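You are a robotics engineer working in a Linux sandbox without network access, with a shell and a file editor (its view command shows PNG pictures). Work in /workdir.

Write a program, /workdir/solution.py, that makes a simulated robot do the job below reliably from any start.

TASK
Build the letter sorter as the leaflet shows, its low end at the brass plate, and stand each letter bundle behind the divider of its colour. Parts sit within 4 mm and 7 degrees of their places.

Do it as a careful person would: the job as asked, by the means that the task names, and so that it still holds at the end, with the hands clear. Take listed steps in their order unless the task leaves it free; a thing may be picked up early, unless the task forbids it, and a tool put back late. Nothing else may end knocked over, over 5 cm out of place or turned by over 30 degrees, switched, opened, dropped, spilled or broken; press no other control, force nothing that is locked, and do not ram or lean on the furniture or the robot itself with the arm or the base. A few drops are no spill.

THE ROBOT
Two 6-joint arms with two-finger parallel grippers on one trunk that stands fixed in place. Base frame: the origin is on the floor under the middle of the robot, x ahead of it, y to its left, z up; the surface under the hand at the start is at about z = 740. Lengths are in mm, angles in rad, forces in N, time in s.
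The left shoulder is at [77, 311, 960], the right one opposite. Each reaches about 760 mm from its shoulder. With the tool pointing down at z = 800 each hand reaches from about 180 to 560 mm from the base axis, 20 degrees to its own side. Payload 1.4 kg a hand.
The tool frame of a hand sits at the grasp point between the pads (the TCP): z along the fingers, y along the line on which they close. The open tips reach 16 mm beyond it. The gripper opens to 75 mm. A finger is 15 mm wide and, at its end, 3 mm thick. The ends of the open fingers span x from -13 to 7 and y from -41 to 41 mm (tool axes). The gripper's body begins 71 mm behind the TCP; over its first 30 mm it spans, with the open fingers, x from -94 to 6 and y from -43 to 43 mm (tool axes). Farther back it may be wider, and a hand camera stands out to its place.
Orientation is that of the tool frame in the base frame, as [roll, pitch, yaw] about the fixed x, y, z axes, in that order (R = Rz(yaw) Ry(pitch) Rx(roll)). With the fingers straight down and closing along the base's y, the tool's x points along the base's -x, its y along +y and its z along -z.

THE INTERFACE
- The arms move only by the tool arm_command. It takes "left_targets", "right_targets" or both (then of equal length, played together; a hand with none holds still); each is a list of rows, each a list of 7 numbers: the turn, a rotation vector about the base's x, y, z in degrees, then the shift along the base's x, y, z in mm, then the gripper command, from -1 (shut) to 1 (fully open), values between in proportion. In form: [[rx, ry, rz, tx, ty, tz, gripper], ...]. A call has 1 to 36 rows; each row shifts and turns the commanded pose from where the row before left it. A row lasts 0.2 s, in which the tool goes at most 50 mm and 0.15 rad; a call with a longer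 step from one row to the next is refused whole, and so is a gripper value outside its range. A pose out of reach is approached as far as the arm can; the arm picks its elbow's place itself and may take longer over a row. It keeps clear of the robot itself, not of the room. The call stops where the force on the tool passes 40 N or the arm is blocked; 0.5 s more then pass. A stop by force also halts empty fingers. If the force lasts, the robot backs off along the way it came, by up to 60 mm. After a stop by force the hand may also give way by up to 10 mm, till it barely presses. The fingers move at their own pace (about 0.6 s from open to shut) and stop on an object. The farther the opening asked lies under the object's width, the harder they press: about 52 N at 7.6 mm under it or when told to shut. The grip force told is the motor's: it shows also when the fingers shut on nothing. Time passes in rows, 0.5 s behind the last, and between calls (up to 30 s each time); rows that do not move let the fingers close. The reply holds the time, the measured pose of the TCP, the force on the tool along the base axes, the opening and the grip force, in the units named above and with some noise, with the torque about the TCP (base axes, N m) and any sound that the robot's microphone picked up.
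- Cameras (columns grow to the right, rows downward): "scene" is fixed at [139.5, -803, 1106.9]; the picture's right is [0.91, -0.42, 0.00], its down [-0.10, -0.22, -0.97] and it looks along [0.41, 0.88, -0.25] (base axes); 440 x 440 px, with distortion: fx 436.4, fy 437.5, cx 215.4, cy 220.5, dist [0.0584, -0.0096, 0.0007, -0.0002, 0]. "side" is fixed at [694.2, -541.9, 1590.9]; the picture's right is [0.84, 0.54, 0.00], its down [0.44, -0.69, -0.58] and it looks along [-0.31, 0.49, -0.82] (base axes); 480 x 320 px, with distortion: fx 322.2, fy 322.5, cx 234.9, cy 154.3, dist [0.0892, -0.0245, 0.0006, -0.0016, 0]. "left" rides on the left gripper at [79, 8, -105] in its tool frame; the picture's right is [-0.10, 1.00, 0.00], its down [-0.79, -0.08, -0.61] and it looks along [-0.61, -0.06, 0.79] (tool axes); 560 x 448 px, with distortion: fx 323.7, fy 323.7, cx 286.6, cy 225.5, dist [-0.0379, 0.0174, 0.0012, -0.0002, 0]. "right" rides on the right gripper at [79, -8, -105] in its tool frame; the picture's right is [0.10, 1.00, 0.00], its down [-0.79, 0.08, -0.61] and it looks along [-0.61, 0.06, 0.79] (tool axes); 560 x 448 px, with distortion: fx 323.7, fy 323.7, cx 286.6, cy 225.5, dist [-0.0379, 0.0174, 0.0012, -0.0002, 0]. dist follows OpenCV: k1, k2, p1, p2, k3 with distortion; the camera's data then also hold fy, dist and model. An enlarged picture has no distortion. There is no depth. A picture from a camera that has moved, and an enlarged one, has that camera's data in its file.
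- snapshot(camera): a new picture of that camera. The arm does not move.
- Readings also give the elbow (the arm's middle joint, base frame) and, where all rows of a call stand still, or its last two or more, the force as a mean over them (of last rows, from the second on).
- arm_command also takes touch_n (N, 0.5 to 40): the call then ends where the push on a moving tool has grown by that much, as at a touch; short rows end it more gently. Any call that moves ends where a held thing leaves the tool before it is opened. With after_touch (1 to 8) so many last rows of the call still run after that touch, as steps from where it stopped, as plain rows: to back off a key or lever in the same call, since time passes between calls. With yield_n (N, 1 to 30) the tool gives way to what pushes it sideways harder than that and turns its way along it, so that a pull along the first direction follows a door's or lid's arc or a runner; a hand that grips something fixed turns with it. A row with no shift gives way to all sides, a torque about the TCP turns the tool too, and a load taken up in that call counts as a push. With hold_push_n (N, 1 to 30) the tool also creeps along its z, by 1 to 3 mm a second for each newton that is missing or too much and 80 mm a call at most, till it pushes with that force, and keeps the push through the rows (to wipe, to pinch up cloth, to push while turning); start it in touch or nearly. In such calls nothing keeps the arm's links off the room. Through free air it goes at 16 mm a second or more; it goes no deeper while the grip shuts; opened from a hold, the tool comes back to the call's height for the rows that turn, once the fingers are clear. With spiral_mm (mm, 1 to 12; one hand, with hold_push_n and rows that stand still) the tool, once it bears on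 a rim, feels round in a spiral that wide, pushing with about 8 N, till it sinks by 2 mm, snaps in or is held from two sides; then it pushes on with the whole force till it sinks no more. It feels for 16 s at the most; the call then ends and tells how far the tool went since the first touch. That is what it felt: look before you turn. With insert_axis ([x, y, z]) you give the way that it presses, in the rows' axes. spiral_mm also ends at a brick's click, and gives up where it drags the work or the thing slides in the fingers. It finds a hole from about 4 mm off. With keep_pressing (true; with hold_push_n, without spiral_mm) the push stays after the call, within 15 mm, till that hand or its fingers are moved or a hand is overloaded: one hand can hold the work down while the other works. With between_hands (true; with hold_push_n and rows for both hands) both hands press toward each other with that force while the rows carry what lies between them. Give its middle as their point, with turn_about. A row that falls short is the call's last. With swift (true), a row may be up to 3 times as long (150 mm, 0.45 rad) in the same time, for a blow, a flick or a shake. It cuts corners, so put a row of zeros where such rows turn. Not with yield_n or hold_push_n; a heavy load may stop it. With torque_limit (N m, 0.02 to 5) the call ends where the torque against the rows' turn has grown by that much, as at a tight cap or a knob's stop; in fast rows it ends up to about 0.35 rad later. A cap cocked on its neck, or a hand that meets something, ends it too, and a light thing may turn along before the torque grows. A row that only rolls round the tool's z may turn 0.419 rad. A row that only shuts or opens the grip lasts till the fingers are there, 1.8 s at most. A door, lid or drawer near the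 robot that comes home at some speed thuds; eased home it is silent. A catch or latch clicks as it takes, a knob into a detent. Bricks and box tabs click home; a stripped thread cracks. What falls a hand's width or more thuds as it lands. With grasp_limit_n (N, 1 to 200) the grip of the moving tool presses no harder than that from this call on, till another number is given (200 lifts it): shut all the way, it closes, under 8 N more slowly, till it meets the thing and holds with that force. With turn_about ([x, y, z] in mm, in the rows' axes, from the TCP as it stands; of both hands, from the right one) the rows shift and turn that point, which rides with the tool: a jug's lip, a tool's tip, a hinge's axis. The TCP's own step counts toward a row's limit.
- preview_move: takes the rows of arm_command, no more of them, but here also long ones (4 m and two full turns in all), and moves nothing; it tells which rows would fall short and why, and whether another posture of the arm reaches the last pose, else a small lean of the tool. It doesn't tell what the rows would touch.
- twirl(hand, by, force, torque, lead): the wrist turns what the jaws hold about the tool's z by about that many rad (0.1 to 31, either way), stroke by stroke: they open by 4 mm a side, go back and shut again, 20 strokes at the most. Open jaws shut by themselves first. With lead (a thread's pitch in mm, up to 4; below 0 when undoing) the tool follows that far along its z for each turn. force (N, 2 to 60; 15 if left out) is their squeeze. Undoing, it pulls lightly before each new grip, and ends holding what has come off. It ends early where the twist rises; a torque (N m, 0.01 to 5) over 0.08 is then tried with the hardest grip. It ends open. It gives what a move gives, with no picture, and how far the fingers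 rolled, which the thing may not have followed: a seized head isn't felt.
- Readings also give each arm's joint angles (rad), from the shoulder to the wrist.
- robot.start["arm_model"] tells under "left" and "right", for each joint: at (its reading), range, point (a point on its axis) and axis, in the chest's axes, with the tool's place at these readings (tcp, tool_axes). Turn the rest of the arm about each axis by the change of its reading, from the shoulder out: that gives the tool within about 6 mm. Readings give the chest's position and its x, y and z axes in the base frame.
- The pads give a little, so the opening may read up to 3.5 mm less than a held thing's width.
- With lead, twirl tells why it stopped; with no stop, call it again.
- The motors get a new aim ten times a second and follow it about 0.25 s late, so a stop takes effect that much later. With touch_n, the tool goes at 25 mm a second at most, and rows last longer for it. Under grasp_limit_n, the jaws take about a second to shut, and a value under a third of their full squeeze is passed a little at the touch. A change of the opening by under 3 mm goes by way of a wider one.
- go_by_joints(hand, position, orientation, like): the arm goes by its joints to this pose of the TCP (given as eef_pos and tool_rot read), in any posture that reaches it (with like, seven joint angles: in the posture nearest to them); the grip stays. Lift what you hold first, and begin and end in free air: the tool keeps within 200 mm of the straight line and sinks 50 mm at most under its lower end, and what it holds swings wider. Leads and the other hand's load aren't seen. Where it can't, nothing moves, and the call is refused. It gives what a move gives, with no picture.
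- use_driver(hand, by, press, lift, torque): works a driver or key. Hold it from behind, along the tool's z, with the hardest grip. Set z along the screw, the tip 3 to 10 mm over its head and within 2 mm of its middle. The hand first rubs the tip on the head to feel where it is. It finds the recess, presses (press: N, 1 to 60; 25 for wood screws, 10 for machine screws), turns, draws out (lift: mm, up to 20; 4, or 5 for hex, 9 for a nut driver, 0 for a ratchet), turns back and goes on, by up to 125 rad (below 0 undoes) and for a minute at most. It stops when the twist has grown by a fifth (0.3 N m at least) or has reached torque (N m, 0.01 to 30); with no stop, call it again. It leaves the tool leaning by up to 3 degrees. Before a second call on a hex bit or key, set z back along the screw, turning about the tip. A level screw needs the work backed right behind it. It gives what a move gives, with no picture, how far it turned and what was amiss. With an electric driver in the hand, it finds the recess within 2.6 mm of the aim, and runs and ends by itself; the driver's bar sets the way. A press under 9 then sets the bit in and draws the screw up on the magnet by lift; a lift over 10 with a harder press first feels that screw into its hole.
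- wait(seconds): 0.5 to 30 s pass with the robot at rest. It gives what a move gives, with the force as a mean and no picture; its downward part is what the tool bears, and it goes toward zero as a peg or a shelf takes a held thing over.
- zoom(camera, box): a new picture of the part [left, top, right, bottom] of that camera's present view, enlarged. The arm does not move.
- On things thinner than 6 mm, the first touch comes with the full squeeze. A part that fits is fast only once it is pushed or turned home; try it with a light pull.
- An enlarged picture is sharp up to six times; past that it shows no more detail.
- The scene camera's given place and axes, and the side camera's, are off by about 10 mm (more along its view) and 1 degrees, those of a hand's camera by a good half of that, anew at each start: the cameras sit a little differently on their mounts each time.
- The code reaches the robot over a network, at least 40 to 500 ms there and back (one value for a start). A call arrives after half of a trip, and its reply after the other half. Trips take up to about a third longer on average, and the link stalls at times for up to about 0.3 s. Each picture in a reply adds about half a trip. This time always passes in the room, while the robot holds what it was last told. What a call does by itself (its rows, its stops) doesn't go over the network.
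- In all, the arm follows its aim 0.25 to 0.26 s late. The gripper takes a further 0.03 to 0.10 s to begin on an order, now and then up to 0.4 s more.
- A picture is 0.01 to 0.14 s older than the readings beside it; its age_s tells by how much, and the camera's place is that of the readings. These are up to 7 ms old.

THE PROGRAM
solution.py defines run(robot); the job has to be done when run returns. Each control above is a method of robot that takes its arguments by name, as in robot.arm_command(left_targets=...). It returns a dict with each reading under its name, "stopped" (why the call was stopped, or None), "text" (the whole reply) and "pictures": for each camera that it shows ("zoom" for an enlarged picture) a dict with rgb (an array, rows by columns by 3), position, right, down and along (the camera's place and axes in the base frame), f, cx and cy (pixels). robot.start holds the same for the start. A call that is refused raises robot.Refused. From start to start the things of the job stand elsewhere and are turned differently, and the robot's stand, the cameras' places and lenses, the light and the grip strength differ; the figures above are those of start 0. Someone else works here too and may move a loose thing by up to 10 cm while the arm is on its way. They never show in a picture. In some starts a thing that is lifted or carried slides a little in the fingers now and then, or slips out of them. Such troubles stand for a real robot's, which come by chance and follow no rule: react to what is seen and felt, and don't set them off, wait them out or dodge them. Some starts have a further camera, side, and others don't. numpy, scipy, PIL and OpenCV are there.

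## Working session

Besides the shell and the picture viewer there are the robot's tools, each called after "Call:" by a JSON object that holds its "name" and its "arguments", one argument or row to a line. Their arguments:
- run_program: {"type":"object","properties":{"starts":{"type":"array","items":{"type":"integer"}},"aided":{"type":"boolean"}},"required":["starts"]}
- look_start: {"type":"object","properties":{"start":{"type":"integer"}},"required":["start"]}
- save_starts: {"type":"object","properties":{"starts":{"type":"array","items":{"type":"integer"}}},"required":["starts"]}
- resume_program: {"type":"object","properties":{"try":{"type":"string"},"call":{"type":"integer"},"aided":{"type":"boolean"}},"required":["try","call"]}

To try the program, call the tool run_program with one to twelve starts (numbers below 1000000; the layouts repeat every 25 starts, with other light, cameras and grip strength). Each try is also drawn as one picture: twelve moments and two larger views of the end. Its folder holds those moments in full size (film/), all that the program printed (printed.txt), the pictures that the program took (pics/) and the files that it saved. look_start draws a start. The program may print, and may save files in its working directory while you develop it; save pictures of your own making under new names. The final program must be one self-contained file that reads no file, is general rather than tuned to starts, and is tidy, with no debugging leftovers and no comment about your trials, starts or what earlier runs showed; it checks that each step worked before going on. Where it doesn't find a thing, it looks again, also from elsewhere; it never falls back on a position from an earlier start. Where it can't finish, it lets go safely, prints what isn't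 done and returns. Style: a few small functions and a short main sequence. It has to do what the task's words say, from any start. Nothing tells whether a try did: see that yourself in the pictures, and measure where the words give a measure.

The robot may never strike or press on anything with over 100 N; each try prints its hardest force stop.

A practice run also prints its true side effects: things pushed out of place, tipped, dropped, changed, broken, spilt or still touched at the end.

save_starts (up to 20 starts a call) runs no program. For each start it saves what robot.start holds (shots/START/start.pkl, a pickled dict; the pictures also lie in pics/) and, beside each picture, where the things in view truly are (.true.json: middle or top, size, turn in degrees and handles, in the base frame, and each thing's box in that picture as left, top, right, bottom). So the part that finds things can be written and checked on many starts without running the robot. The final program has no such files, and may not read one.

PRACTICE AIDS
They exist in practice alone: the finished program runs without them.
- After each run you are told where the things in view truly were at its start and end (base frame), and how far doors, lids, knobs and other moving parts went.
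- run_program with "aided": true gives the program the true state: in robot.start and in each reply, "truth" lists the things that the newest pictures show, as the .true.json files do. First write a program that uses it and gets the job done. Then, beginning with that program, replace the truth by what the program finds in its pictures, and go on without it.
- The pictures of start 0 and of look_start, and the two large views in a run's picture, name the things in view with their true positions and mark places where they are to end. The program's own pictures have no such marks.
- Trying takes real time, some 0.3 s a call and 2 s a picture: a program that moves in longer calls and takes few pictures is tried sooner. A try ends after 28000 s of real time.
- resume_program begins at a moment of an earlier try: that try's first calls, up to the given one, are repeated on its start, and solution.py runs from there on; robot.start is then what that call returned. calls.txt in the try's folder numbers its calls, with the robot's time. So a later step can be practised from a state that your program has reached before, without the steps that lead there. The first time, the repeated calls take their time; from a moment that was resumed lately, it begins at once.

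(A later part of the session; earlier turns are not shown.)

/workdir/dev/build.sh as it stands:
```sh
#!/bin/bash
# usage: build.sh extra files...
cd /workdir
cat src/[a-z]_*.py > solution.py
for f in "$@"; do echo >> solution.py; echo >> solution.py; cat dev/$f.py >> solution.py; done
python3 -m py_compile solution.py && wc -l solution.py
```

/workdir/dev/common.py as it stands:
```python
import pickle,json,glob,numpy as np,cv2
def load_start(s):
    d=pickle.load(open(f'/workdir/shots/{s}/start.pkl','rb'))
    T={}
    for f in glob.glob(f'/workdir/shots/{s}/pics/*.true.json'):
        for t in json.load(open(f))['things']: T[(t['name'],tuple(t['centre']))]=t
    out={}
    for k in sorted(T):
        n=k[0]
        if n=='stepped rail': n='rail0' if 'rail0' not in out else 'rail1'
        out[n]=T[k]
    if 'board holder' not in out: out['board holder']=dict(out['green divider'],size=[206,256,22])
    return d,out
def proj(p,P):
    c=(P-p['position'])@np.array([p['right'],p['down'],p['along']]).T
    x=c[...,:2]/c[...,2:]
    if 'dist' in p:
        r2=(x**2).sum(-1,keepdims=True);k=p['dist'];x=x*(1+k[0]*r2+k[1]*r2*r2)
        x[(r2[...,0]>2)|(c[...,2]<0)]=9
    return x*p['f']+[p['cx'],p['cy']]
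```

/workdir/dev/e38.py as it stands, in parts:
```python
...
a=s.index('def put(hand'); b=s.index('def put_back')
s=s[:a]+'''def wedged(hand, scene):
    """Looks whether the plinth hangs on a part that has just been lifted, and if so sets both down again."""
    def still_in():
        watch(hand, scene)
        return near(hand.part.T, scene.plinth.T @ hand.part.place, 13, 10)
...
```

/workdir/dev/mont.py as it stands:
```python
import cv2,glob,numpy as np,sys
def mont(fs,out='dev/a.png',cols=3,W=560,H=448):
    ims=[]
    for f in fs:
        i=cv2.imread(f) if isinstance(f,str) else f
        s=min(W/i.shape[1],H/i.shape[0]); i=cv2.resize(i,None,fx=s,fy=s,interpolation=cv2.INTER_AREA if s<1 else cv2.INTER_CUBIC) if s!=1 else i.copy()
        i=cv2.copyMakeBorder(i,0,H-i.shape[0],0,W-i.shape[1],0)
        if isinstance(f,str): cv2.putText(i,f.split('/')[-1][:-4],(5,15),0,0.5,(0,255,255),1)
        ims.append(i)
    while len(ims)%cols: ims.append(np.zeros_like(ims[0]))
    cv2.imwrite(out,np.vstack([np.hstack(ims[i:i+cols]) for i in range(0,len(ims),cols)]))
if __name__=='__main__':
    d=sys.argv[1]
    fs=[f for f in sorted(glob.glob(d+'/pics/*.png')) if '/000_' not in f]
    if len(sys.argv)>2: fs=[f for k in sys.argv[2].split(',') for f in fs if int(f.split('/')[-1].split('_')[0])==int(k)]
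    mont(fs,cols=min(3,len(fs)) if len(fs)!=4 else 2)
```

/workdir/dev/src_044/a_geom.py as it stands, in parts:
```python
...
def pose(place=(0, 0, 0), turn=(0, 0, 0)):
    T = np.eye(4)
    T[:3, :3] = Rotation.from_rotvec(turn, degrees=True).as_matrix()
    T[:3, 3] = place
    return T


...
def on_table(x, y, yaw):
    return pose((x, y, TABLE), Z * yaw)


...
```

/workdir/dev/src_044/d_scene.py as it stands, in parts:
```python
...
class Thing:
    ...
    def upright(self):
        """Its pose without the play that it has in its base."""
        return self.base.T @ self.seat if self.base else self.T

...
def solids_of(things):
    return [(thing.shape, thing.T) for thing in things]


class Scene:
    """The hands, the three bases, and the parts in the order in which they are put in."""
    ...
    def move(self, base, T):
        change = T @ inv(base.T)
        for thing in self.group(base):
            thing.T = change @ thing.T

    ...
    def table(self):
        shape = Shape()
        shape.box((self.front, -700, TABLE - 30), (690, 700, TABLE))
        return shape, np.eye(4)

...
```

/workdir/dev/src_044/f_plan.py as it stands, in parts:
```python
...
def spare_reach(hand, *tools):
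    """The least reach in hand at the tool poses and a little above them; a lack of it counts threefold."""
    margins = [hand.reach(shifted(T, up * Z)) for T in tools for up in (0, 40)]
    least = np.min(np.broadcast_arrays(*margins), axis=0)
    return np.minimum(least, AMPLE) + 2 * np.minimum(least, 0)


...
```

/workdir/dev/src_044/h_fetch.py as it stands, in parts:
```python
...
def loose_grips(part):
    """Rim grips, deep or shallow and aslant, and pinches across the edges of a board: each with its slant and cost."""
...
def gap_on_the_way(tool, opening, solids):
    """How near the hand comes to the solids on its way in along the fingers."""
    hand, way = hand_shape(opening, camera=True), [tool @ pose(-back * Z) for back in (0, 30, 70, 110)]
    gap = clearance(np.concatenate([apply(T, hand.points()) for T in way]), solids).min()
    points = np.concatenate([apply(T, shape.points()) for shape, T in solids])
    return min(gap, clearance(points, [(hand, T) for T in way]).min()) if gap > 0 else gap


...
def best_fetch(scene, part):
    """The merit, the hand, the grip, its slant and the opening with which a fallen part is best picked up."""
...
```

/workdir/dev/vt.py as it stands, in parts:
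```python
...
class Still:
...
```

Call:
{"name": "run_program", "arguments": {
  "starts": [149,150,151,153,154,155,156,157,158,159,160,202]
}}

```text
start 149: the program ran to its end; ended at 692 s after 366 calls; force stops 0; side effects: none; picture: runs/044_start149/film.png
truly, at the start (base frame, mm): sorter plinth middle [545.0, -69.0, 752.0], turned -170.0 degrees; stepped rail middle [522.0, 195.0, 797.0], turned -92.0 degrees; stepped rail middle [559.0, 193.0, 797.0], turned -92.0 degrees; green divider middle [448.0, 198.0, 794.0], turned -92.0 degrees; yellow divider middle [338.0, 203.0, 794.0], turned -92.0 degrees; red divider middle [485.0, 197.0, 794.0], turned -92.0 degrees; blue divider middle [375.0, 201.0, 794.0], turned -92.0 degrees; black divider middle [411.0, 200.0, 794.0], turned -92.0 degrees; green letter bundle middle [494.0, -303.0, 793.0], turned -86.0 degrees; yellow letter bundle middle [378.0, -311.0, 793.0], turned -86.0 degrees; red letter bundle middle [552.0, -299.0, 793.0], turned -86.0 degrees; blue letter bundle middle [436.0, -307.0, 793.0], turned -86.0 degrees; board holder middle [448.0, 198.0, 751.0], turned -92.0 degrees; letter holder middle [465.0, -305.0, 753.0], turned -86.0 degrees
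truly, at the end (base frame, mm): sorter plinth middle [387.0, -68.0, 752.0], turned 180.0 degrees; stepped rail middle [337.0, -69.0, 799.0], turned -90.0 degrees; stepped rail middle [437.0, -68.0, 799.0], turned -90.0 degrees; green divider middle [387.0, 12.0, 812.0], turned 180.0 degrees; yellow divider middle [387.0, -28.0, 826.0], turned -180.0 degrees; red divider middle [387.0, -68.0, 840.0], turned -180.0 degrees; blue divider middle [387.0, -108.0, 854.0], turned 0.0 degrees; black divider middle [386.0, -148.0, 868.0], turned 0.0 degrees; green letter bundle middle [387.0, -10.0, 851.0], turned 180.0 degrees; yellow letter bundle middle [386.0, -48.0, 865.0], turned -180.0 degrees; red letter bundle middle [385.0, -89.0, 879.0], turned 180.0 degrees; blue letter bundle middle [387.0, -127.0, 893.0], turned -180.0 degrees; letter holder middle [465.0, -305.0, 753.0], turned -86.0 degrees; board holder middle [448.0, 198.0, 751.0], turned -92.0 degrees
The sorter is built and filled.

start 150: the program ran to its end; ended at 938 s after 466 calls; force stops 0; side effects: none; picture: runs/044_start150/film.png
truly, at the start (base frame, mm): sorter plinth middle [486.0, -50.0, 752.0], turned 90.0 degrees; stepped rail middle [595.0, 212.0, 797.0], turned -84.0 degrees; stepped rail middle [632.0, 216.0, 797.0], turned -84.0 degrees; green divider middle [521.0, 205.0, 794.0], turned -84.0 degrees; yellow divider middle [411.0, 194.0, 794.0], turned -84.0 degrees; red divider middle [558.0, 209.0, 794.0], turned -84.0 degrees; blue divider middle [448.0, 198.0, 794.0], turned -84.0 degrees; black divider middle [484.0, 201.0, 794.0], turned -84.0 degrees; green letter bundle middle [551.0, -312.0, 793.0], turned -109.0 degrees; yellow letter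 bundle middle [441.0, -274.0, 793.0], turned -109.0 degrees; red letter bundle middle [606.0, -331.0, 793.0], turned -109.0 degrees; blue letter bundle middle [496.0, -293.0, 793.0], turned -109.0 degrees; letter holder middle [523.0, -302.0, 753.0], turned -109.0 degrees; board holder middle [521.0, 205.0, 751.0], turned -84.0 degrees
truly, at the end (base frame, mm): sorter plinth middle [403.0, -70.0, 752.0], turned 98.0 degrees; stepped rail middle [396.0, -21.0, 799.0], turned -172.0 degrees; stepped rail middle [409.0, -120.0, 799.0], turned -172.0 degrees; green divider middle [482.0, -60.0, 812.0], turned -82.0 degrees; yellow divider middle [442.0, -65.0, 826.0], turned -82.0 degrees; red divider middle [403.0, -70.0, 840.0], turned -82.0 degrees; blue divider middle [363.0, -75.0, 854.0], turned -82.0 degrees; black divider middle [323.0, -81.0, 868.0], turned 98.0 degrees; green letter bundle middle [461.0, -61.0, 851.0], turned 98.0 degrees; yellow letter bundle middle [422.0, -67.0, 865.0], turned 97.0 degrees; red letter bundle middle [383.0, -72.0, 879.0], turned 97.0 degrees; blue letter bundle middle [342.0, -79.0, 893.0], turned 98.0 degrees; letter holder middle [522.0, -300.0, 753.0], turned -108.0 degrees; board holder middle [523.0, 212.0, 751.0], turned -86.0 degrees
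Trouble: the green divider has not gone in.
The sorter is built and filled.

start 151: the program ran to its end; ended at 776 s after 482 calls; force stops 0; side effects: none; picture: runs/044_start151/film.png
truly, at the start (base frame, mm): sorter plinth middle [506.0, 22.0, 752.0], turned -76.0 degrees; stepped rail middle [584.0, 269.0, 797.0], turned -105.0 degrees; stepped rail middle [619.0, 259.0, 797.0], turned -105.0 degrees; green divider middle [512.0, 288.0, 794.0], turned -105.0 degrees; yellow divider middle [405.0, 318.0, 794.0], turned -105.0 degrees; red divider middle [548.0, 279.0, 794.0], turned -105.0 degrees; blue divider middle [441.0, 308.0, 794.0], turned -105.0 degrees; black divider middle [477.0, 298.0, 794.0], turned -105.0 degrees; green letter bundle middle [570.0, -282.0, 793.0], turned -109.0 degrees; yellow letter bundle middle [460.0, -244.0, 793.0], turned -109.0 degrees; red letter bundle middle [625.0, -301.0, 793.0], turned -109.0 degrees; blue letter bundle middle [515.0, -263.0, 793.0], turned -109.0 degrees; board holder middle [512.0, 288.0, 751.0], turned -105.0 degrees; letter holder middle [542.0, -273.0, 753.0], turned -109.0 degrees
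truly, at the end (base frame, mm): sorter plinth middle [395.0, 8.0, 752.0], turned -86.0 degrees; stepped rail middle [398.0, -42.0, 799.0], turned 4.0 degrees; stepped rail middle [392.0, 58.0, 799.0], turned 4.0 degrees; green divider middle [315.0, 2.0, 812.0], turned -86.0 degrees; yellow divider middle [355.0, 4.0, 826.0], turned -86.0 degrees; red divider middle [395.0, 8.0, 840.0], turned -86.0 degrees; blue divider middle [435.0, 10.0, 854.0], turned -86.0 degrees; black divider middle [475.0, 12.0, 868.0], turned 94.0 degrees; green letter bundle middle [334.0, 6.0, 851.0], turned -86.0 degrees; yellow letter bundle middle [374.0, 6.0, 865.0], turned -86.0 degrees; red letter bundle middle [414.0, 9.0, 879.0], turned -87.0 degrees; blue letter bundle middle [453.0, 11.0, 893.0], turned -86.0 degrees; board holder middle [525.0, 288.0, 751.0], turned -106.0 degrees; letter holder middle [556.0, -277.0, 753.0], turned -109.0 degrees
Trouble: the first rail has not stayed in its place.
The sorter is built and filled.

start 153: the program ran to its end; ended at 690 s after 399 calls; force stops 0; side effects: none; picture: runs/044_start153/film.png
truly, at the start (base frame, mm): sorter plinth middle [468.0, -5.0, 752.0], turned -178.0 degrees; stepped rail middle [567.0, 322.0, 797.0], turned -67.0 degrees; stepped rail middle [601.0, 336.0, 797.0], turned -67.0 degrees; green divider middle [499.0, 293.0, 794.0], turned -67.0 degrees; yellow divider middle [397.0, 249.0, 794.0], turned -67.0 degrees; red divider middle [533.0, 307.0, 794.0], turned -67.0 degrees; blue divider middle [431.0, 264.0, 794.0], turned -67.0 degrees; black divider middle [465.0, 278.0, 794.0], turned -67.0 degrees; green letter bundle middle [536.0, -259.0, 793.0], turned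 -82.0 degrees; yellow letter bundle middle [421.0, -274.0, 793.0], turned -82.0 degrees; red letter bundle middle [594.0, -251.0, 793.0], turned -82.0 degrees; blue letter bundle middle [479.0, -266.0, 793.0], turned -82.0 degrees; letter holder middle [508.0, -262.0, 753.0], turned -82.0 degrees; board holder middle [499.0, 293.0, 751.0], turned -67.0 degrees
truly, at the end (base frame, mm): sorter plinth middle [377.0, -20.0, 752.0], turned -178.0 degrees; stepped rail middle [327.0, -23.0, 799.0], turned -88.0 degrees; stepped rail middle [427.0, -19.0, 799.0], turned -88.0 degrees; green divider middle [374.0, 59.0, 812.0], turned -178.0 degrees; yellow divider middle [376.0, 19.0, 826.0], turned 2.0 degrees; red divider middle [377.0, -21.0, 840.0], turned -178.0 degrees; blue divider middle [378.0, -61.0, 854.0], turned 2.0 degrees; black divider middle [379.0, -101.0, 868.0], turned 2.0 degrees; green letter bundle middle [375.0, 38.0, 851.0], turned -178.0 degrees; yellow letter bundle middle [376.0, 0.0, 865.0], turned -178.0 degrees; red letter bundle middle [377.0, -40.0, 879.0], turned -178.0 degrees; blue letter bundle middle [379.0, -80.0, 893.0], turned -178.0 degrees; board holder middle [485.0, 289.0, 751.0], turned -68.0 degrees; letter holder middle [504.0, -261.0, 753.0], turned -83.0 degrees
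The sorter is built and filled.

start 154: the program ran to its end; ended at 777 s after 427 calls; force stops 0; side effects: none; picture: runs/044_start154/film.png
truly, at the start (base frame, mm): sorter plinth middle [503.0, -69.0, 752.0], turned -85.0 degrees; stepped rail middle [549.0, 176.0, 797.0], turned -99.0 degrees; stepped rail middle [586.0, 170.0, 797.0], turned -99.0 degrees; green divider middle [476.0, 188.0, 794.0], turned -99.0 degrees; yellow divider middle [366.0, 205.0, 794.0], turned -99.0 degrees; red divider middle [513.0, 182.0, 794.0], turned -99.0 degrees; blue divider middle [403.0, 199.0, 794.0], turned -99.0 degrees; black divider middle [439.0, 193.0, 794.0], turned -99.0 degrees; green letter bundle middle [523.0, -321.0, 793.0], turned -88.0 degrees; yellow letter bundle middle [407.0, -325.0, 793.0], turned -88.0 degrees; red letter bundle middle [581.0, -318.0, 793.0], turned -88.0 degrees; blue letter bundle middle [465.0, -323.0, 793.0], turned -88.0 degrees; letter holder middle [494.0, -322.0, 753.0], turned -88.0 degrees; board holder middle [476.0, 188.0, 751.0], turned -99.0 degrees
truly, at the end (base frame, mm): sorter plinth middle [391.0, -28.0, 752.0], turned -95.0 degrees; stepped rail middle [387.0, -78.0, 799.0], turned -5.0 degrees; stepped rail middle [396.0, 22.0, 799.0], turned -5.0 degrees; green divider middle [312.0, -21.0, 812.0], turned -95.0 degrees; yellow divider middle [351.0, -24.0, 826.0], turned -95.0 degrees; red divider middle [391.0, -28.0, 840.0], turned -95.0 degrees; blue divider middle [431.0, -31.0, 854.0], turned -95.0 degrees; black divider middle [471.0, -35.0, 868.0], turned -95.0 degrees; green letter bundle middle [331.0, -22.0, 851.0], turned -95.0 degrees; yellow letter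 bundle middle [370.0, -27.0, 865.0], turned -95.0 degrees; red letter bundle middle [410.0, -31.0, 879.0], turned 85.0 degrees; blue letter bundle middle [450.0, -33.0, 893.0], turned -96.0 degrees; letter holder middle [495.0, -323.0, 753.0], turned -88.0 degrees; board holder middle [470.0, 191.0, 751.0], turned -99.0 degrees
The sorter is built and filled.

start 155: the program ran to its end; ended at 882 s after 534 calls; force stops 0; side effects: none; picture: runs/044_start155/film.png
truly, at the start (base frame, mm): sorter plinth middle [447.0, -93.0, 752.0], turned -98.0 degrees; stepped rail middle [562.0, 157.0, 797.0], turned -104.0 degrees; stepped rail middle [598.0, 148.0, 797.0], turned -104.0 degrees; green divider middle [490.0, 174.0, 794.0], turned -104.0 degrees; yellow divider middle [382.0, 200.0, 794.0], turned -104.0 degrees; red divider middle [526.0, 165.0, 794.0], turned -104.0 degrees; blue divider middle [418.0, 192.0, 794.0], turned -104.0 degrees; black divider middle [454.0, 183.0, 794.0], turned -104.0 degrees; green letter bundle middle [554.0, -312.0, 793.0], turned -86.0 degrees; yellow letter bundle middle [438.0, -320.0, 793.0], turned -86.0 degrees; red letter bundle middle [612.0, -307.0, 793.0], turned -86.0 degrees; blue letter bundle middle [496.0, -316.0, 793.0], turned -86.0 degrees; letter holder middle [525.0, -314.0, 753.0], turned -86.0 degrees; board holder middle [490.0, 174.0, 751.0], turned -104.0 degrees
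truly, at the end (base frame, mm): sorter plinth middle [392.0, -48.0, 752.0], turned -98.0 degrees; stepped rail middle [386.0, -97.0, 799.0], turned -8.0 degrees; stepped rail middle [400.0, 2.0, 799.0], turned -8.0 degrees; green divider middle [313.0, -36.0, 812.0], turned 82.0 degrees; yellow divider middle [353.0, -42.0, 826.0], turned -98.0 degrees; red divider middle [393.0, -47.0, 840.0], turned -98.0 degrees; blue divider middle [432.0, -53.0, 854.0], turned -98.0 degrees; black divider middle [474.0, -59.0, 868.0], turned -98.0 degrees; green letter bundle middle [333.0, -39.0, 851.0], turned -98.0 degrees; yellow letter bundle middle [373.0, -45.0, 865.0], turned -98.0 degrees; red letter bundle middle [412.0, -49.0, 879.0], turned 82.0 degrees; blue letter bundle middle [452.0, -57.0, 893.0], turned -98.0 degrees; letter holder middle [519.0, -314.0, 753.0], turned -86.0 degrees; board holder middle [494.0, 170.0, 751.0], turned -104.0 degrees
Trouble: the left hand was stopped in row 14 (left hand): the held thing left the tool.
The sorter is built and filled.

start 156: the program ran to its end; ended at 619 s after 400 calls; force stops 0; side effects: none; picture: runs/044_start156/film.png
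truly, at the start (base frame, mm): sorter plinth middle [442.0, -72.0, 752.0], turned -88.0 degrees; stepped rail middle [606.0, 155.0, 797.0], turned -97.0 degrees; stepped rail middle [642.0, 151.0, 797.0], turned -97.0 degrees; green divider middle [532.0, 165.0, 794.0], turned -97.0 degrees; yellow divider middle [422.0, 179.0, 794.0], turned -97.0 degrees; red divider middle [569.0, 160.0, 794.0], turned -97.0 degrees; blue divider middle [459.0, 174.0, 794.0], turned -97.0 degrees; black divider middle [496.0, 170.0, 794.0], turned -97.0 degrees; green letter bundle middle [491.0, -310.0, 793.0], turned -107.0 degrees; yellow letter bundle middle [380.0, -276.0, 793.0], turned -107.0 degrees; red letter bundle middle [546.0, -328.0, 793.0], turned -107.0 degrees; blue letter bundle middle [435.0, -293.0, 793.0], turned -107.0 degrees; letter holder middle [463.0, -302.0, 753.0], turned -107.0 degrees; board holder middle [532.0, 165.0, 751.0], turned -97.0 degrees
truly, at the end (base frame, mm): sorter plinth middle [401.0, -27.0, 752.0], turned -99.0 degrees; stepped rail middle [394.0, -76.0, 799.0], turned -9.0 degrees; stepped rail middle [409.0, 22.0, 799.0], turned -9.0 degrees; green divider middle [322.0, -14.0, 812.0], turned -99.0 degrees; yellow divider middle [362.0, -21.0, 826.0], turned -99.0 degrees; red divider middle [401.0, -27.0, 840.0], turned -99.0 degrees; blue divider middle [441.0, -33.0, 854.0], turned -99.0 degrees; black divider middle [480.0, -39.0, 868.0], turned -99.0 degrees; green letter bundle middle [342.0, -18.0, 851.0], turned -99.0 degrees; yellow letter bundle middle [380.0, -24.0, 865.0], turned -99.0 degrees; red letter bundle middle [421.0, -29.0, 879.0], turned -99.0 degrees; blue letter bundle middle [461.0, -37.0,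 893.0], turned -99.0 degrees; letter holder middle [463.0, -302.0, 753.0], turned -107.0 degrees; board holder middle [549.0, 157.0, 751.0], turned -99.0 degrees
Trouble: the black divider has not gone in.
The sorter is built and filled.

start 157: the program ran to its end; ended at 413 s after 166 calls; force stops 0; side effects: none; picture: runs/044_start157/film.png
truly, at the start (base frame, mm): sorter plinth middle [504.0, -29.0, 752.0], turned -95.0 degrees; stepped rail middle [526.0, 211.0, 797.0], turned -88.0 degrees; stepped rail middle [563.0, 212.0, 797.0], turned -88.0 degrees; green divider middle [452.0, 209.0, 794.0], turned -88.0 degrees; yellow divider middle [341.0, 206.0, 794.0], turned -88.0 degrees; red divider middle [489.0, 210.0, 794.0], turned -88.0 degrees; blue divider middle [378.0, 207.0, 794.0], turned -88.0 degrees; black divider middle [415.0, 208.0, 794.0], turned -88.0 degrees; green letter bundle middle [568.0, -279.0, 793.0], turned -104.0 degrees; yellow letter bundle middle [455.0, -252.0, 793.0], turned -104.0 degrees; red letter bundle middle [624.0, -293.0, 793.0], turned -104.0 degrees; blue letter bundle middle [512.0, -265.0, 793.0], turned -104.0 degrees; letter holder middle [540.0, -272.0, 753.0], turned -104.0 degrees; board holder middle [452.0, 209.0, 751.0], turned -88.0 degrees
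truly, at the end (base frame, mm): sorter plinth middle [393.0, -15.0, 752.0], turned -96.0 degrees; stepped rail middle [574.0, 211.0, 765.0], turned -88.0 degrees; stepped rail middle [399.0, 34.0, 799.0], turned -6.0 degrees; green divider middle [452.0, 209.0, 794.0], turned -88.0 degrees; yellow divider middle [341.0, 206.0, 794.0], turned -88.0 degrees; red divider middle [489.0, 210.0, 794.0], turned -88.0 degrees; blue divider middle [378.0, 207.0, 794.0], turned -88.0 degrees; black divider middle [415.0, 208.0, 794.0], turned -88.0 degrees; green letter bundle middle [568.0, -279.0, 793.0], turned -104.0 degrees; yellow letter bundle middle [455.0, -252.0, 793.0], turned -104.0 degrees; red letter bundle middle [624.0, -293.0, 793.0], turned -104.0 degrees; blue letter bundle middle [512.0, -265.0, 793.0], turned -104.0 degrees; board holder middle [452.0, 209.0, 751.0], turned -88.0 degrees; letter holder middle [540.0, -272.0, 753.0], turned -104.0 degrees
Trouble: the left hand was stopped in row 15 (left hand): the held thing left the tool.
Trouble: the second rail lies where it cannot be gripped.
Trouble: the second rail lies where it cannot be gripped.
Trouble: the second rail lies where it cannot be gripped.
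Trouble: the second rail lies where it cannot be gripped.
Trouble: the second rail lies where it cannot be gripped.
Trouble: the second rail lies where it cannot be gripped.
Trouble: the second rail lies where it cannot be gripped.
Trouble: the second rail lies where it cannot be gripped.
Trouble: the second rail lies where it cannot be gripped.
Trouble: the second rail lies where it cannot be gripped.
Trouble: the second rail lies where it cannot be gripped.
Giving up: the second rail lies where it cannot be gripped.
Not in place: second rail, black divider, blue divider, red divider, green divider, yellow divider, red bundle, blue bundle, green bundle, yellow bundle.

start 158: the program ran to its end; ended at 647 s after 414 calls; force stops 0; side effects: none; picture: runs/044_start158/film.png
truly, at the start (base frame, mm): sorter plinth middle [482.0, 7.0, 752.0], turned -89.0 degrees; stepped rail middle [540.0, 235.0, 797.0], turned -102.0 degrees; stepped rail middle [576.0, 227.0, 797.0], turned -102.0 degrees; green divider middle [468.0, 250.0, 794.0], turned -102.0 degrees; yellow divider middle [359.0, 274.0, 794.0], turned -102.0 degrees; red divider middle [504.0, 243.0, 794.0], turned -102.0 degrees; blue divider middle [395.0, 266.0, 794.0], turned -102.0 degrees; black divider middle [431.0, 258.0, 794.0], turned -102.0 degrees; green letter bundle middle [560.0, -229.0, 793.0], turned -73.0 degrees; yellow letter bundle middle [449.0, -263.0, 793.0], turned -73.0 degrees; red letter bundle middle [616.0, -213.0, 793.0], turned -73.0 degrees; blue letter bundle middle [505.0, -246.0, 793.0], turned -73.0 degrees; board holder middle [468.0, 250.0, 751.0], turned -102.0 degrees; letter holder middle [533.0, -238.0, 753.0], turned -73.0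 degrees
truly, at the end (base frame, mm): sorter plinth middle [406.0, -1.0, 752.0], turned -78.0 degrees; stepped rail middle [417.0, -50.0, 799.0], turned 12.0 degrees; stepped rail middle [396.0, 48.0, 799.0], turned 12.0 degrees; green divider middle [328.0, -18.0, 812.0], turned -78.0 degrees; yellow divider middle [367.0, -9.0, 826.0], turned -78.0 degrees; red divider middle [406.0, -1.0, 840.0], turned -78.0 degrees; blue divider middle [446.0, 7.0, 854.0], turned -78.0 degrees; black divider middle [484.0, 16.0, 868.0], turned -78.0 degrees; green letter bundle middle [348.0, -14.0, 851.0], turned -78.0 degrees; yellow letter bundle middle [387.0, -4.0, 865.0], turned -78.0 degrees; red letter bundle middle [427.0, 4.0, 879.0], turned 103.0 degrees; blue letter bundle middle [465.0, 12.0, 893.0], turned 102.0 degrees; board holder middle [457.0, 252.0, 751.0], turned -102.0 degrees; letter holder middle [540.0, -236.0, 753.0], turned -73.0 degrees
The sorter is built and filled.

start 159: the program ran to its end; ended at 666 s after 380 calls; force stops 0; side effects: none; picture: runs/044_start159/film.png
truly, at the start (base frame, mm): sorter plinth middle [435.0, -90.0, 752.0], turned -98.0 degrees; stepped rail middle [507.0, 161.0, 797.0], turned -107.0 degrees; stepped rail middle [542.0, 150.0, 797.0], turned -107.0 degrees; green divider middle [436.0, 182.0, 794.0], turned -107.0 degrees; yellow divider middle [330.0, 215.0, 794.0], turned -107.0 degrees; red divider middle [471.0, 172.0, 794.0], turned -107.0 degrees; blue divider middle [365.0, 204.0, 794.0], turned -107.0 degrees; black divider middle [401.0, 193.0, 794.0], turned -107.0 degrees; green letter bundle middle [434.0, -332.0, 793.0], turned -98.0 degrees; yellow letter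 bundle middle [319.0, -316.0, 793.0], turned -98.0 degrees; red letter bundle middle [491.0, -340.0, 793.0], turned -98.0 degrees; blue letter bundle middle [376.0, -324.0, 793.0], turned -98.0 degrees; letter holder middle [405.0, -328.0, 753.0], turned -98.0 degrees; board holder middle [436.0, 182.0, 751.0], turned -107.0 degrees
truly, at the end (base frame, mm): sorter plinth middle [362.0, -66.0, 752.0], turned -99.0 degrees; stepped rail middle [355.0, -116.0, 799.0], turned -9.0 degrees; stepped rail middle [370.0, -17.0, 799.0], turned -9.0 degrees; green divider middle [283.0, -54.0, 812.0], turned -99.0 degrees; yellow divider middle [322.0, -60.0, 826.0], turned -99.0 degrees; red divider middle [362.0, -66.0, 840.0], turned -99.0 degrees; blue divider middle [401.0, -73.0, 854.0], turned -99.0 degrees; black divider middle [443.0, -78.0, 868.0], turned -99.0 degrees; green letter bundle middle [303.0, -57.0, 851.0], turned -99.0 degrees; yellow letter bundle middle [342.0, -63.0, 865.0], turned -99.0 degrees; red letter bundle middle [381.0, -69.0, 879.0], turned -99.0 degrees; blue letter bundle middle [423.0, -75.0, 893.0], turned -99.0 degrees; letter holder middle [405.0, -328.0, 753.0], turned -98.0 degrees; board holder middle [418.0, 184.0, 751.0], turned -108.0 degrees
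The sorter is built and filled.

start 160: the program ran to its end; ended at 701 s after 367 calls; force stops 0; side effects: none; picture: runs/044_start160/film.png
truly, at the start (base frame, mm): sorter plinth middle [451.0, 5.0, 752.0], turned -113.0 degrees; stepped rail middle [488.0, 264.0, 797.0], turned -106.0 degrees; stepped rail middle [524.0, 254.0, 797.0], turned -106.0 degrees; green divider middle [417.0, 285.0, 794.0], turned -106.0 degrees; yellow divider middle [311.0, 315.0, 794.0], turned -106.0 degrees; red divider middle [453.0, 275.0, 794.0], turned -106.0 degrees; blue divider middle [346.0, 305.0, 794.0], turned -106.0 degrees; black divider middle [382.0, 295.0, 794.0], turned -106.0 degrees; green letter bundle middle [467.0, -289.0, 793.0], turned -111.0 degrees; yellow letter bundle middle [359.0, -248.0, 793.0], turned -111.0 degrees; red letter bundle middle [522.0, -309.0, 793.0], turned -111.0 degrees; blue letter bundle middle [413.0, -269.0, 793.0], turned -111.0 degrees; board holder middle [417.0, 285.0, 751.0], turned -106.0 degrees; letter holder middle [440.0, -279.0, 753.0], turned -111.0 degrees
truly, at the end (base frame, mm): sorter plinth middle [361.0, -58.0, 752.0], turned -104.0 degrees; stepped rail middle [350.0, -107.0, 799.0], turned -14.0 degrees; stepped rail middle [374.0, -10.0, 799.0], turned -14.0 degrees; green divider middle [284.0, -40.0, 812.0], turned -104.0 degrees; yellow divider middle [323.0, -48.0, 826.0], turned -104.0 degrees; red divider middle [362.0, -58.0, 840.0], turned -104.0 degrees; blue divider middle [400.0, -69.0, 854.0], turned -104.0 degrees; black divider middle [439.0, -78.0, 868.0], turned -104.0 degrees; green letter bundle middle [304.0, -44.0, 851.0], turned -104.0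 degrees; yellow letter bundle middle [343.0, -54.0, 865.0], turned -104.0 degrees; red letter bundle middle [381.0, -64.0, 879.0], turned -104.0 degrees; blue letter bundle middle [421.0, -74.0, 893.0], turned -104.0 degrees; board holder middle [417.0, 285.0, 751.0], turned -106.0 degrees; letter holder middle [440.0, -279.0, 753.0], turned -111.0 degrees
Trouble: the plinth is not where it was.
The sorter is built and filled.

start 202: the program ran to its end; ended at 1154 s after 609 calls; force stops 0; side effects: none; picture: runs/044_start202/film.png
truly, at the start (base frame, mm): sorter plinth middle [535.0, -122.0, 752.0], turned -92.0 degrees; stepped rail middle [594.0, 127.0, 797.0], turned -106.0 degrees; stepped rail middle [630.0, 117.0, 797.0], turned -106.0 degrees; green divider middle [523.0, 148.0, 794.0], turned -106.0 degrees; yellow divider middle [417.0, 180.0, 794.0], turned -106.0 degrees; red divider middle [559.0, 138.0, 794.0], turned -106.0 degrees; blue divider middle [452.0, 169.0, 794.0], turned -106.0 degrees; black divider middle [488.0, 159.0, 794.0], turned -106.0 degrees; green letter bundle middle [578.0, -326.0, 793.0], turned -86.0 degrees; yellow letter bundle middle [463.0, -334.0, 793.0], turned -86.0 degrees; red letter bundle middle [636.0, -321.0, 793.0], turned -86.0 degrees; blue letter bundle middle [520.0, -330.0, 793.0], turned -86.0 degrees; letter holder middle [549.0, -328.0, 753.0], turned -86.0 degrees
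truly, at the end (base frame, mm): sorter plinth middle [443.0, -41.0, 752.0], turned -92.0 degrees; stepped rail middle [441.0, -91.0, 799.0], turned -2.0 degrees; stepped rail middle [445.0, 9.0, 799.0], turned -2.0 degrees; green divider middle [363.0, -38.0, 812.0], turned -92.0 degrees; yellow divider middle [403.0, -39.0, 826.0], turned -92.0 degrees; red divider middle [443.0, -41.0, 840.0], turned 88.0 degrees; blue divider middle [483.0, -43.0, 854.0], turned 88.0 degrees; black divider middle [523.0, -45.0, 868.0], turned 88.0 degrees; green letter bundle middle [383.0, -39.0, 851.0], turned -92.0 degrees; yellow letter bundle middle [422.0, -40.0, 865.0], turned -92.0 degrees; red letter bundle middle [462.0, -42.0, 879.0], turned 88.0 degrees; blue letter bundle middle [504.0, -43.0, 893.0], turned -93.0 degrees; letter holder middle [554.0, -325.0, 753.0], turned -86.0 degrees; board holder middle [533.0, 177.0, 751.0], turned -103.0 degrees
Trouble: the second rail has not gone in.
The sorter is built and filled.
```

View /workdir/runs/044_start157/film.png

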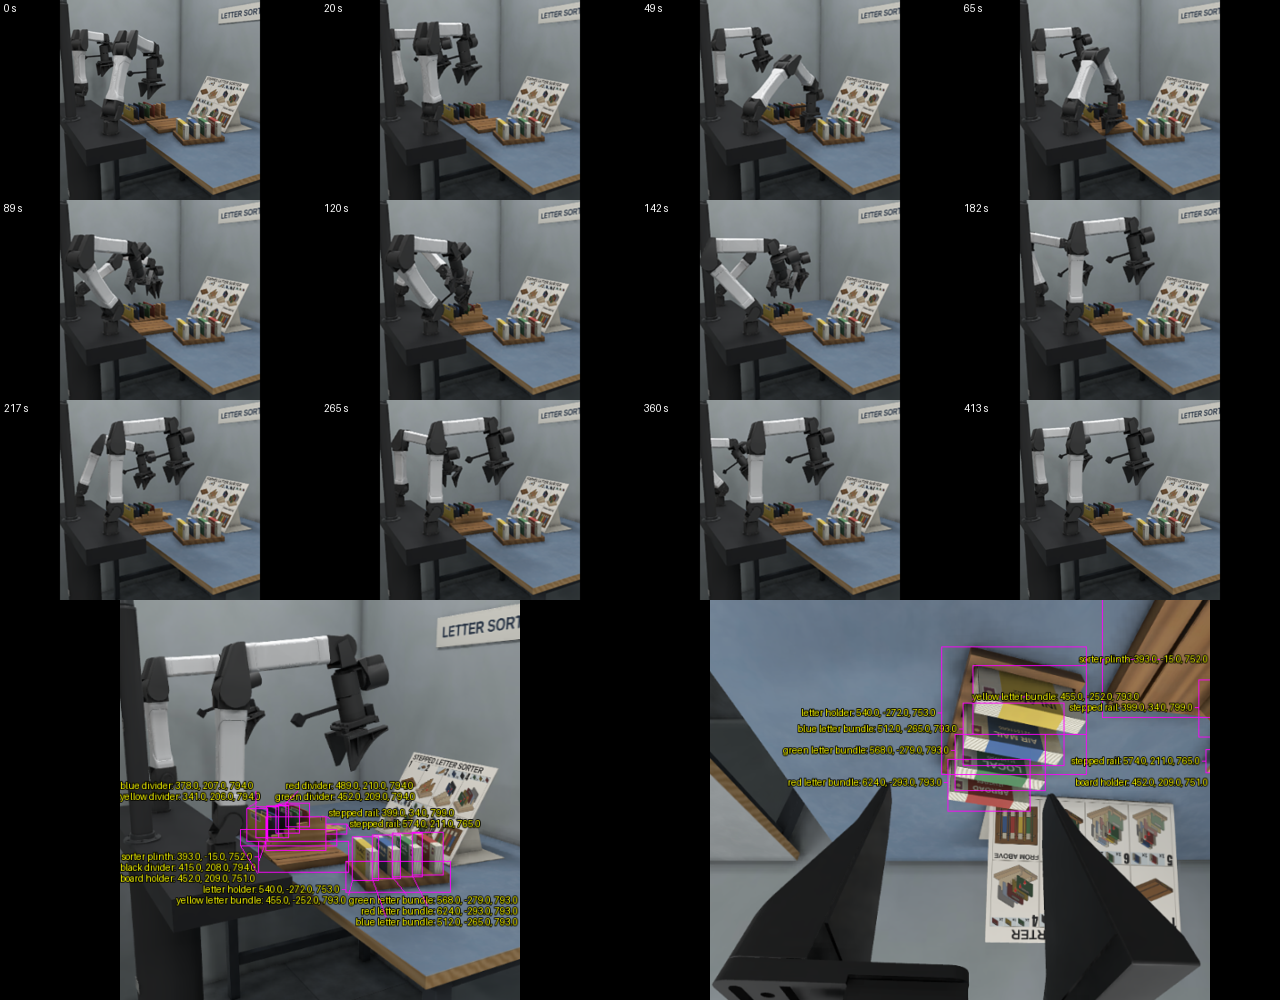

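```bash
cd /workdir; cp solution.py dev/solution_044.py; ls runs/044_start157 runs/044_start157/pics | head -30; cut -c1-110 runs/044_start157/calls.txt | sed -n 60,95p; cat dev/mkres.py; cat dev/s_x.py; sed -n 30,80p dev/vt.py
```

```text
runs/044_start157:
calls.txt
film
film.png
pics
printed.txt
solution.py

runs/044_start157/pics:
000_left.json
000_left.png
000_right.json
000_right.png
000_scene.json
000_scene.png
000_side.json
000_side.png
002_zoom.json
002_zoom.png
005_zoom.json
005_zoom.png
007_zoom.json
007_zoom.png
010_zoom.json
010_zoom.png
012_zoom.json
012_zoom.png
015_zoom.json
015_zoom.png
016_zoom.json
60 112.6 s zoom
61 114.8 s arm_command
62 115.0 s zoom
63 115.4 s zoom
64 117.0 s arm_command
65 119.5 s arm_command
66 119.8 s zoom
67 126.4 s arm_command
68 129.5 s arm_command
69 129.7 s zoom
70 131.3 s arm_command
71 131.6 s zoom
72 134.3 s arm_command
73 135.8 s arm_command
74 137.9 s arm_command
75 138.2 s zoom
76 141.9 s arm_command
77 145.5 s arm_command
78 150.2 s arm_command
79 150.4 s zoom
80 150.8 s zoom
81 156.3 s arm_command
82 156.5 s zoom
83 160.2 s arm_command
84 160.4 s zoom
85 170.5 s arm_command
86 173.5 s arm_command
87 173.7 s zoom
88 174.0 s zoom
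89 178.3 s arm_command
90 178.5 s zoom
91 181.6 s arm_command
92 181.8 s zoom
93 192.1 s arm_command
94 195.8 s arm_command
95 196.0 s zoom
"""usage: mkres.py rundir call [snippet]: builds a solution that restores the scene of that call and goes on"""
import sys,glob,pickle,base64,subprocess,numpy as np
sys.path.insert(0,'/workdir/dev')
from common import load_start
d,n=sys.argv[1],int(sys.argv[2])
f=[f for f in sorted(glob.glob(d+'/st_*.pkl'),key=lambda f:int(f.split('/')[-1].split('_')[1])) if int(f.split('/')[-1].split('_')[1])<=n][-1];print(f)
S=pickle.load(open(f,'rb'));S.pop('truth')
if 'place' not in S:
    st,_=load_start(int(d.rstrip('/').split('start')[-1]));S['start']={k:v for k,v in st.items() if k!='pictures'}
    S['start']['pictures']={h:{k:v for k,v in st['pictures'][h].items() if k!='rgb'} for h in ('left','right')}
body=open(sys.argv[3]).read() if len(sys.argv)>3 else 'def resumed(robot, scene):\n    work(robot, scene)\n'
open('/workdir/dev/res.py','w').write('''import base64 as _b64
_STATE = _pk.loads(_b64.b64decode(%r))
def _restore(robot):
    S = _STATE; now = robot.start
    blank = np.zeros((448, 560, 3), np.uint8)
    if 'start' in S: robot.start = dict(S['start'], pictures={h: dict(p, rgb=blank) for h, p in S['start']['pictures'].items()})
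    else: robot.start = dict(now, pictures={h: dict(H['lens'], rgb=blank) for h, H in S['hands'].items()})
    if 'left_eef_pos' not in robot.start: robot.start.update(now := robot.wait(seconds=.5), pictures=robot.start['pictures'])
    sc = Scene(robot); by = {t.name: t for t in sc.things}
    if 'left_eef_pos' not in now: now = robot.wait(seconds=.5)
    for t in sc.things:
        t.T, t.base, t.seat = S['T'][t.name], by.get(S['base'][t.name]), S['seat'][t.name]
        t.place = S['place'][t.name] if 'place' in S else t.seat if t.base is sc.plinth else t.place
        t.fallen = S.get('fallen', {}).get(t.name, False)
        t.dragged = np.r_[np.zeros(3), S.get('dragged', {}).get(t.name, np.zeros(3))][-6:]
    sc.front, sc.arranged = S.get('front', 290), S.get('arranged', sc.plinth.T)
    for h in sc.hands:
        H = S['hands'][h.name]
        h.mount, h.balance, h.hold, h.part = H['mount'], H['balance'], H['hold'], by.get(H['part'])
        h.given_mount, h.error = H.get('given_mount', h.given_mount), step_to(H['read'], H['T'])
        h.opening = H.get('opening', 0 if h.part else H['width']); h.note(now); h.aim = h.read
        if h.part: _S.hold0 = h.hold
    return sc
%s
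def _run(robot):
    _S.n = %d
    resumed(robot, _restore(robot))
'''%(base64.b64encode(pickle.dumps(S)).decode(),body,n))
subprocess.run(['/workdir/dev/build.sh','dbg','res'])
def topple(scene, part, aside=0, tilt=35):
    hand, holder = scene.hands[1], scene.holders[1]
    part.base, part.seat, part.fallen = holder, part.slot, False
    part.T = part.upright()
    grip, _ = best_way(scene, part)
    approach(hand, scene, part, grip)
    hand.hold = take(hand, scene, part, grip); hand.part, part.base = part, None
    hand.go(shifted(hand.T, 35 * Z), pace=6)
    hand.go(holder.T @ part.slot @ pose((0, aside, 31), tilt * X) @ inv(hand.hold), pace=6)
    hand.part = None; hand.grip(75); hand.go(hand.T @ pose(-70 * Z)); part.fallen = True
def tries(scene, part, n=3):
    last = None
    for scene.troubles in range(n):
        try:
            if last: recover(scene, last)
            return build(scene, part)
        except Trouble as t: print(t); last = t
def resumed(robot, scene):
    part = scene.parts[9]
    topple(scene, part, 26, 28); tries(scene, part); stand_back(scene.hands[1], scene)
    part = scene.parts[10]
    topple(scene, part, 24, -32); tries(scene, part, 4); stand_back(scene.hands[1], scene)
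def load_state(d,n,tag=None):
    d=rundir(str(d));f=sorted(glob.glob(d+'/st_%03d_%s.pkl'%(n,tag or '*')))[0];S=pickle.load(open(f,'rb'))
    sc=Scene(Still(int(d.split('start')[-1])));by={t.name:t for t in sc.things}
    for t in sc.things: t.T,t.base,t.seat=S['T'][t.name],by.get(S['base'][t.name]),S['seat'][t.name]
    for h in sc.hands:
        H=S['hands'][h.name];h.read,h.mount,h.balance,h.width,h.hold,h.part=H['read'],H['mount'],H['balance'],H['width'],H['hold'],by.get(H['part'])
        h.error=step_to(h.read,H['T']);h.shape=hand_shape(h.width)
    views=[]
    Ts=S['views'] if 'views' in S else [S['view']]
    for k,T in zip(range(n-len(Ts)+1,n+1),Ts):
        p=load_pic(pic_of(d,k));h=min(sc.hands,key=lambda h:norm((h.T@h.mount)[:3,3]-T[:3,3]))
        v=View(p,T,h.balance,[(h.shape,inv(h.mount))]);v.hand=h;v.pic=p;views.append(v)
    return sc,views,S,by
def residuals(view,thing,solids,radius=5):
    "per model edge: middle, direction, n, median px offset, px per mm along the local axes"
    s=visible_edges(view,thing.shape,thing.T,[(o.shape,o.T) for o in solids])
    if not len(s): return []
    off,st,g,w=edge_candidates(view,s,radius);loc=apply(inv(thing.T),s[:,:3]);d=s[:,3:6]@thing.T[:3,:3];g=g@thing.T[:3,:3]
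    foot=loc-(loc*d).sum(1,keepdims=True)*d;key=np.round(np.c_[foot,d*10],1)+0.;out=[]
    for k in np.unique(key,axis=0):
        m=(key==k).all(1)&(st[:,0]>.1)
        if m.sum()>2: out.append((k[:3],k[3:]/10,m.sum(),np.median(off[m,0]),np.median(st[m,0]),g[m].mean(0)))
    return out
def load_M(d,n):
    S=pickle.load(open(d+'/st_%03d_M.pkl'%n,'rb'))
    sc=Scene(Still(int(d.split('start')[-1])));by={t.name:t for t in sc.things}
    for t in sc.things: t.T,t.base,t.seat=S['T'][t.name],by.get(S['base'][t.name]),S['seat'][t.name]
    for t in sc.parts: t.place=S['place'][t.name]
    for h in sc.hands:
        H=S['hands'][h.name];h.read,h.mount=H['read'],H['mount'];h.error=step_to(h.read,H['T'])
    sc.front=S['front'];views=[]
    for rgb,f,c,T,r in pickle.load(open(d+'/views_%03d.pkl'%n,'rb')):
        v=View(dict(rgb=rgb,f=f,cx=c[0],cy=c[1]),T);v.rgb=rgb.astype(np.float32);sh=Shape();sh.boxes=r[0];v.riders=[(sh,r[1])];views.append(v)
    return sc,views,S,by[S['part']]
def load_S(d,n):
    f=[f for f in sorted(glob.glob(d+'/st_*.pkl'),key=lambda f:int(f.split('/')[-1].split('_')[1])) if int(f.split('/')[-1].split('_')[1])<=n][-1]
    S=pickle.load(open(f,'rb'));sc=Scene(Still(int(d.split('start')[-1])));by={t.name:t for t in sc.things}
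    for t in sc.things: t.T,t.base,t.seat,t.place,t.dragged=S['T'][t.name],by.get(S['base'][t.name]),S['seat'][t.name],S['place'][t.name],np.r_[0,0,0,S['dragged'][t.name]][-6:]
    for h in sc.hands:
        H=S['hands'][h.name];h.read,h.mount,h.hold,h.part=H['read'],H['mount'],H['hold'],by.get(H['part']);h.error=step_to(h.read,H['T'])
    sc.front=S['front'];return sc
```

```bash
cd /workdir/dev; cat > t40.py <<'E'
from vt import *
sc=Scene(Still(157));sc.front=290
b,l,p=sc.bases
for base,T in ((b,on_table(452,209,-88)),(l,on_table(540,-272,-104)),(p,on_table(393,-15,-96))): sc.move(base,T)
r1,r2=sc.parts[:2];r1.base=p;r1.seat=r1.place;r1.T=r1.upright()
r2.base=None;T=pose((574,211,765),-88*Z)@pose(turn=-90*X);r2.T=T@pose(-r2.middle);print(r2.T)
print(best_fetch(sc,r2))
part=r2
(grips, slants, cost), solids = loose_grips(part), solids_of(sc.things) + [sc.table()]
tools, pinch = part.T @ grips @ slants, abs(grips[:, 1, 1]) < .5
for i in np.nonzero(pinch)[0]:
    print(tools[i][:3,3],tools[i][:3,2],tools[i][:3,0],[spare_reach(h,tools[i],tools[i]@pose(-80*Z)) for h in sc.hands],gap_on_the_way(tools[i]@pose(-13*Z),68,solids))
E
python3 t40.py; cd ../runs/044_start157/pics; python3 -c "
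import cv2,numpy as np
ims=[cv2.resize(cv2.imread('%03d_zoom.png'%i),(500,400)) for i in (80,82,84)]
cv2.imwrite('/workdir/dev/a.png',np.hstack(ims))"
```

```text
[[  0.03   0.     1.   525.03]
 [ -1.     0.     0.03 209.29]
 [  0.    -1.     0.   765.  ]
 [  0.     0.     0.     1.  ]]
(-2.4519080039831103, <vt.Hand object at 0x7f7bef55fcb0>, array([[  1. ,   0. ,   0. , -59. ],
       [  0. ,   0. ,   1. ,  -9.5],
       [  0. ,  -1. ,   0. ,  28. ],
       [  0. ,   0. ,   0. ,   1. ]]), array([[1., 0., 0., 0.],
       [0., 1., 0., 0.],
       [0., 0., 1., 0.],
       [0., 0., 0., 1.]]), 68)
[550.95 269.23 774.5 ] [ 0.  0. -1.] [ 0.03 -1.    0.  ] [4.570692547343835, -819.8913434043769] 2.995479889734611
[550.88 271.23 774.5 ] [ 0.  0. -1.] [-0.03  1.   -0.  ] [-27.430780476301297, -635.6785308905365] 2.995479889734611
[550.95 269.23 755.5 ] [0. 0. 1.] [ 0.03 -1.    0.  ] [-715.9470441387277, -1249.056375033988] -14.5
[550.88 271.23 755.5 ] [0. 0. 1.] [-0.03  1.    0.  ] [-1384.7297209621336, -1095.0994217010768] -14.5[ WARN:0@0.007] global loadsave.cpp:275 findDecoder imread_('080_zoom.png'): can't open/read file: check file path/integrity
Traceback (most recent call last):
  File "<string>", line 3, in <module>
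    ims=[cv2.resize(cv2.imread('%03d_zoom.png'%i),(500,400)) for i in (80,82,84)]
         ~~~~~~~~~~^^^^^^^^^^^^^^^^^^^^^^^^^^^^^^^^^^^^^^^^^
cv2.error: OpenCV(4.12.0) /io/opencv/modules/imgproc/src/resize.cpp:4208: error: (-215:Assertion failed) !ssize.empty() in function 'resize'
```

View /workdir/dev/a.png

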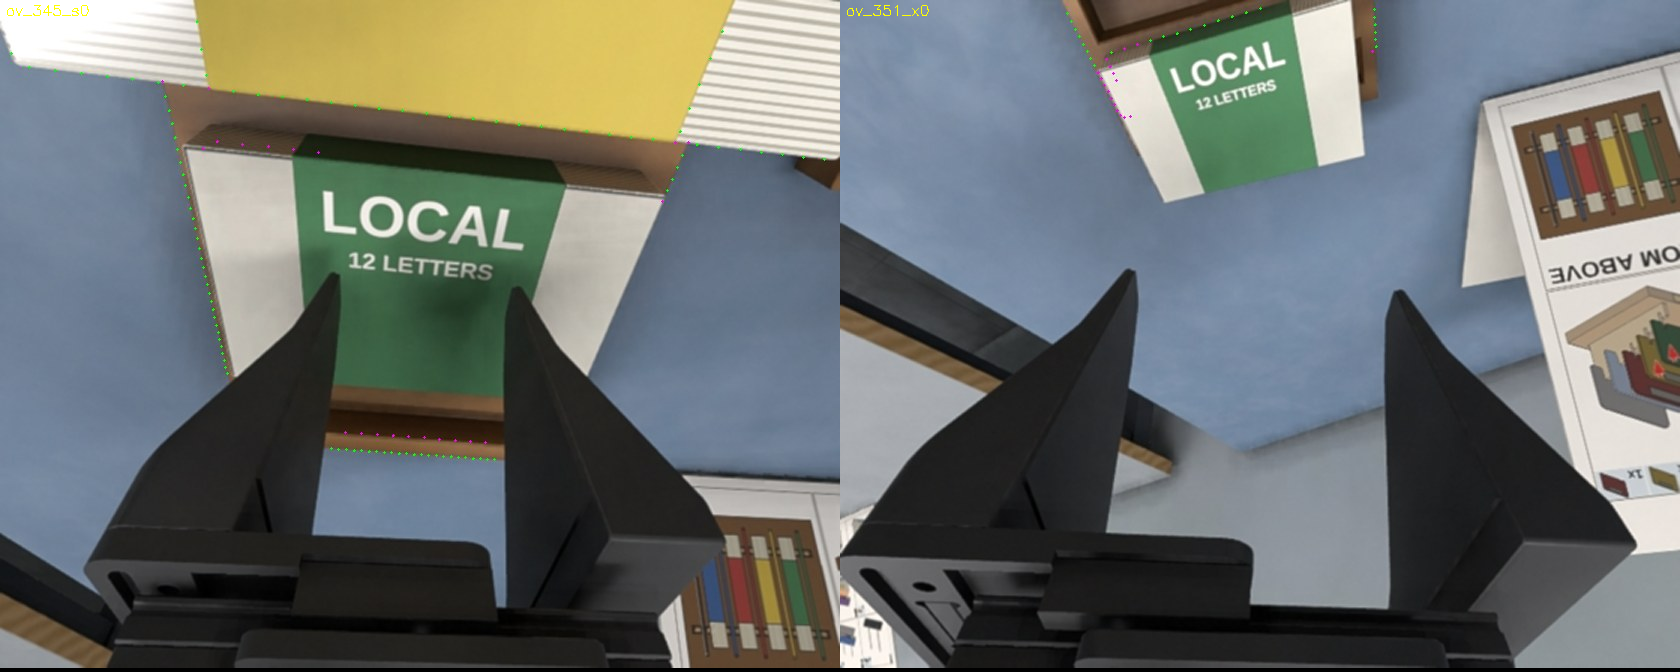

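```bash
cd /workdir; dev/build.sh dbg
```

```text
1897 solution.py
```

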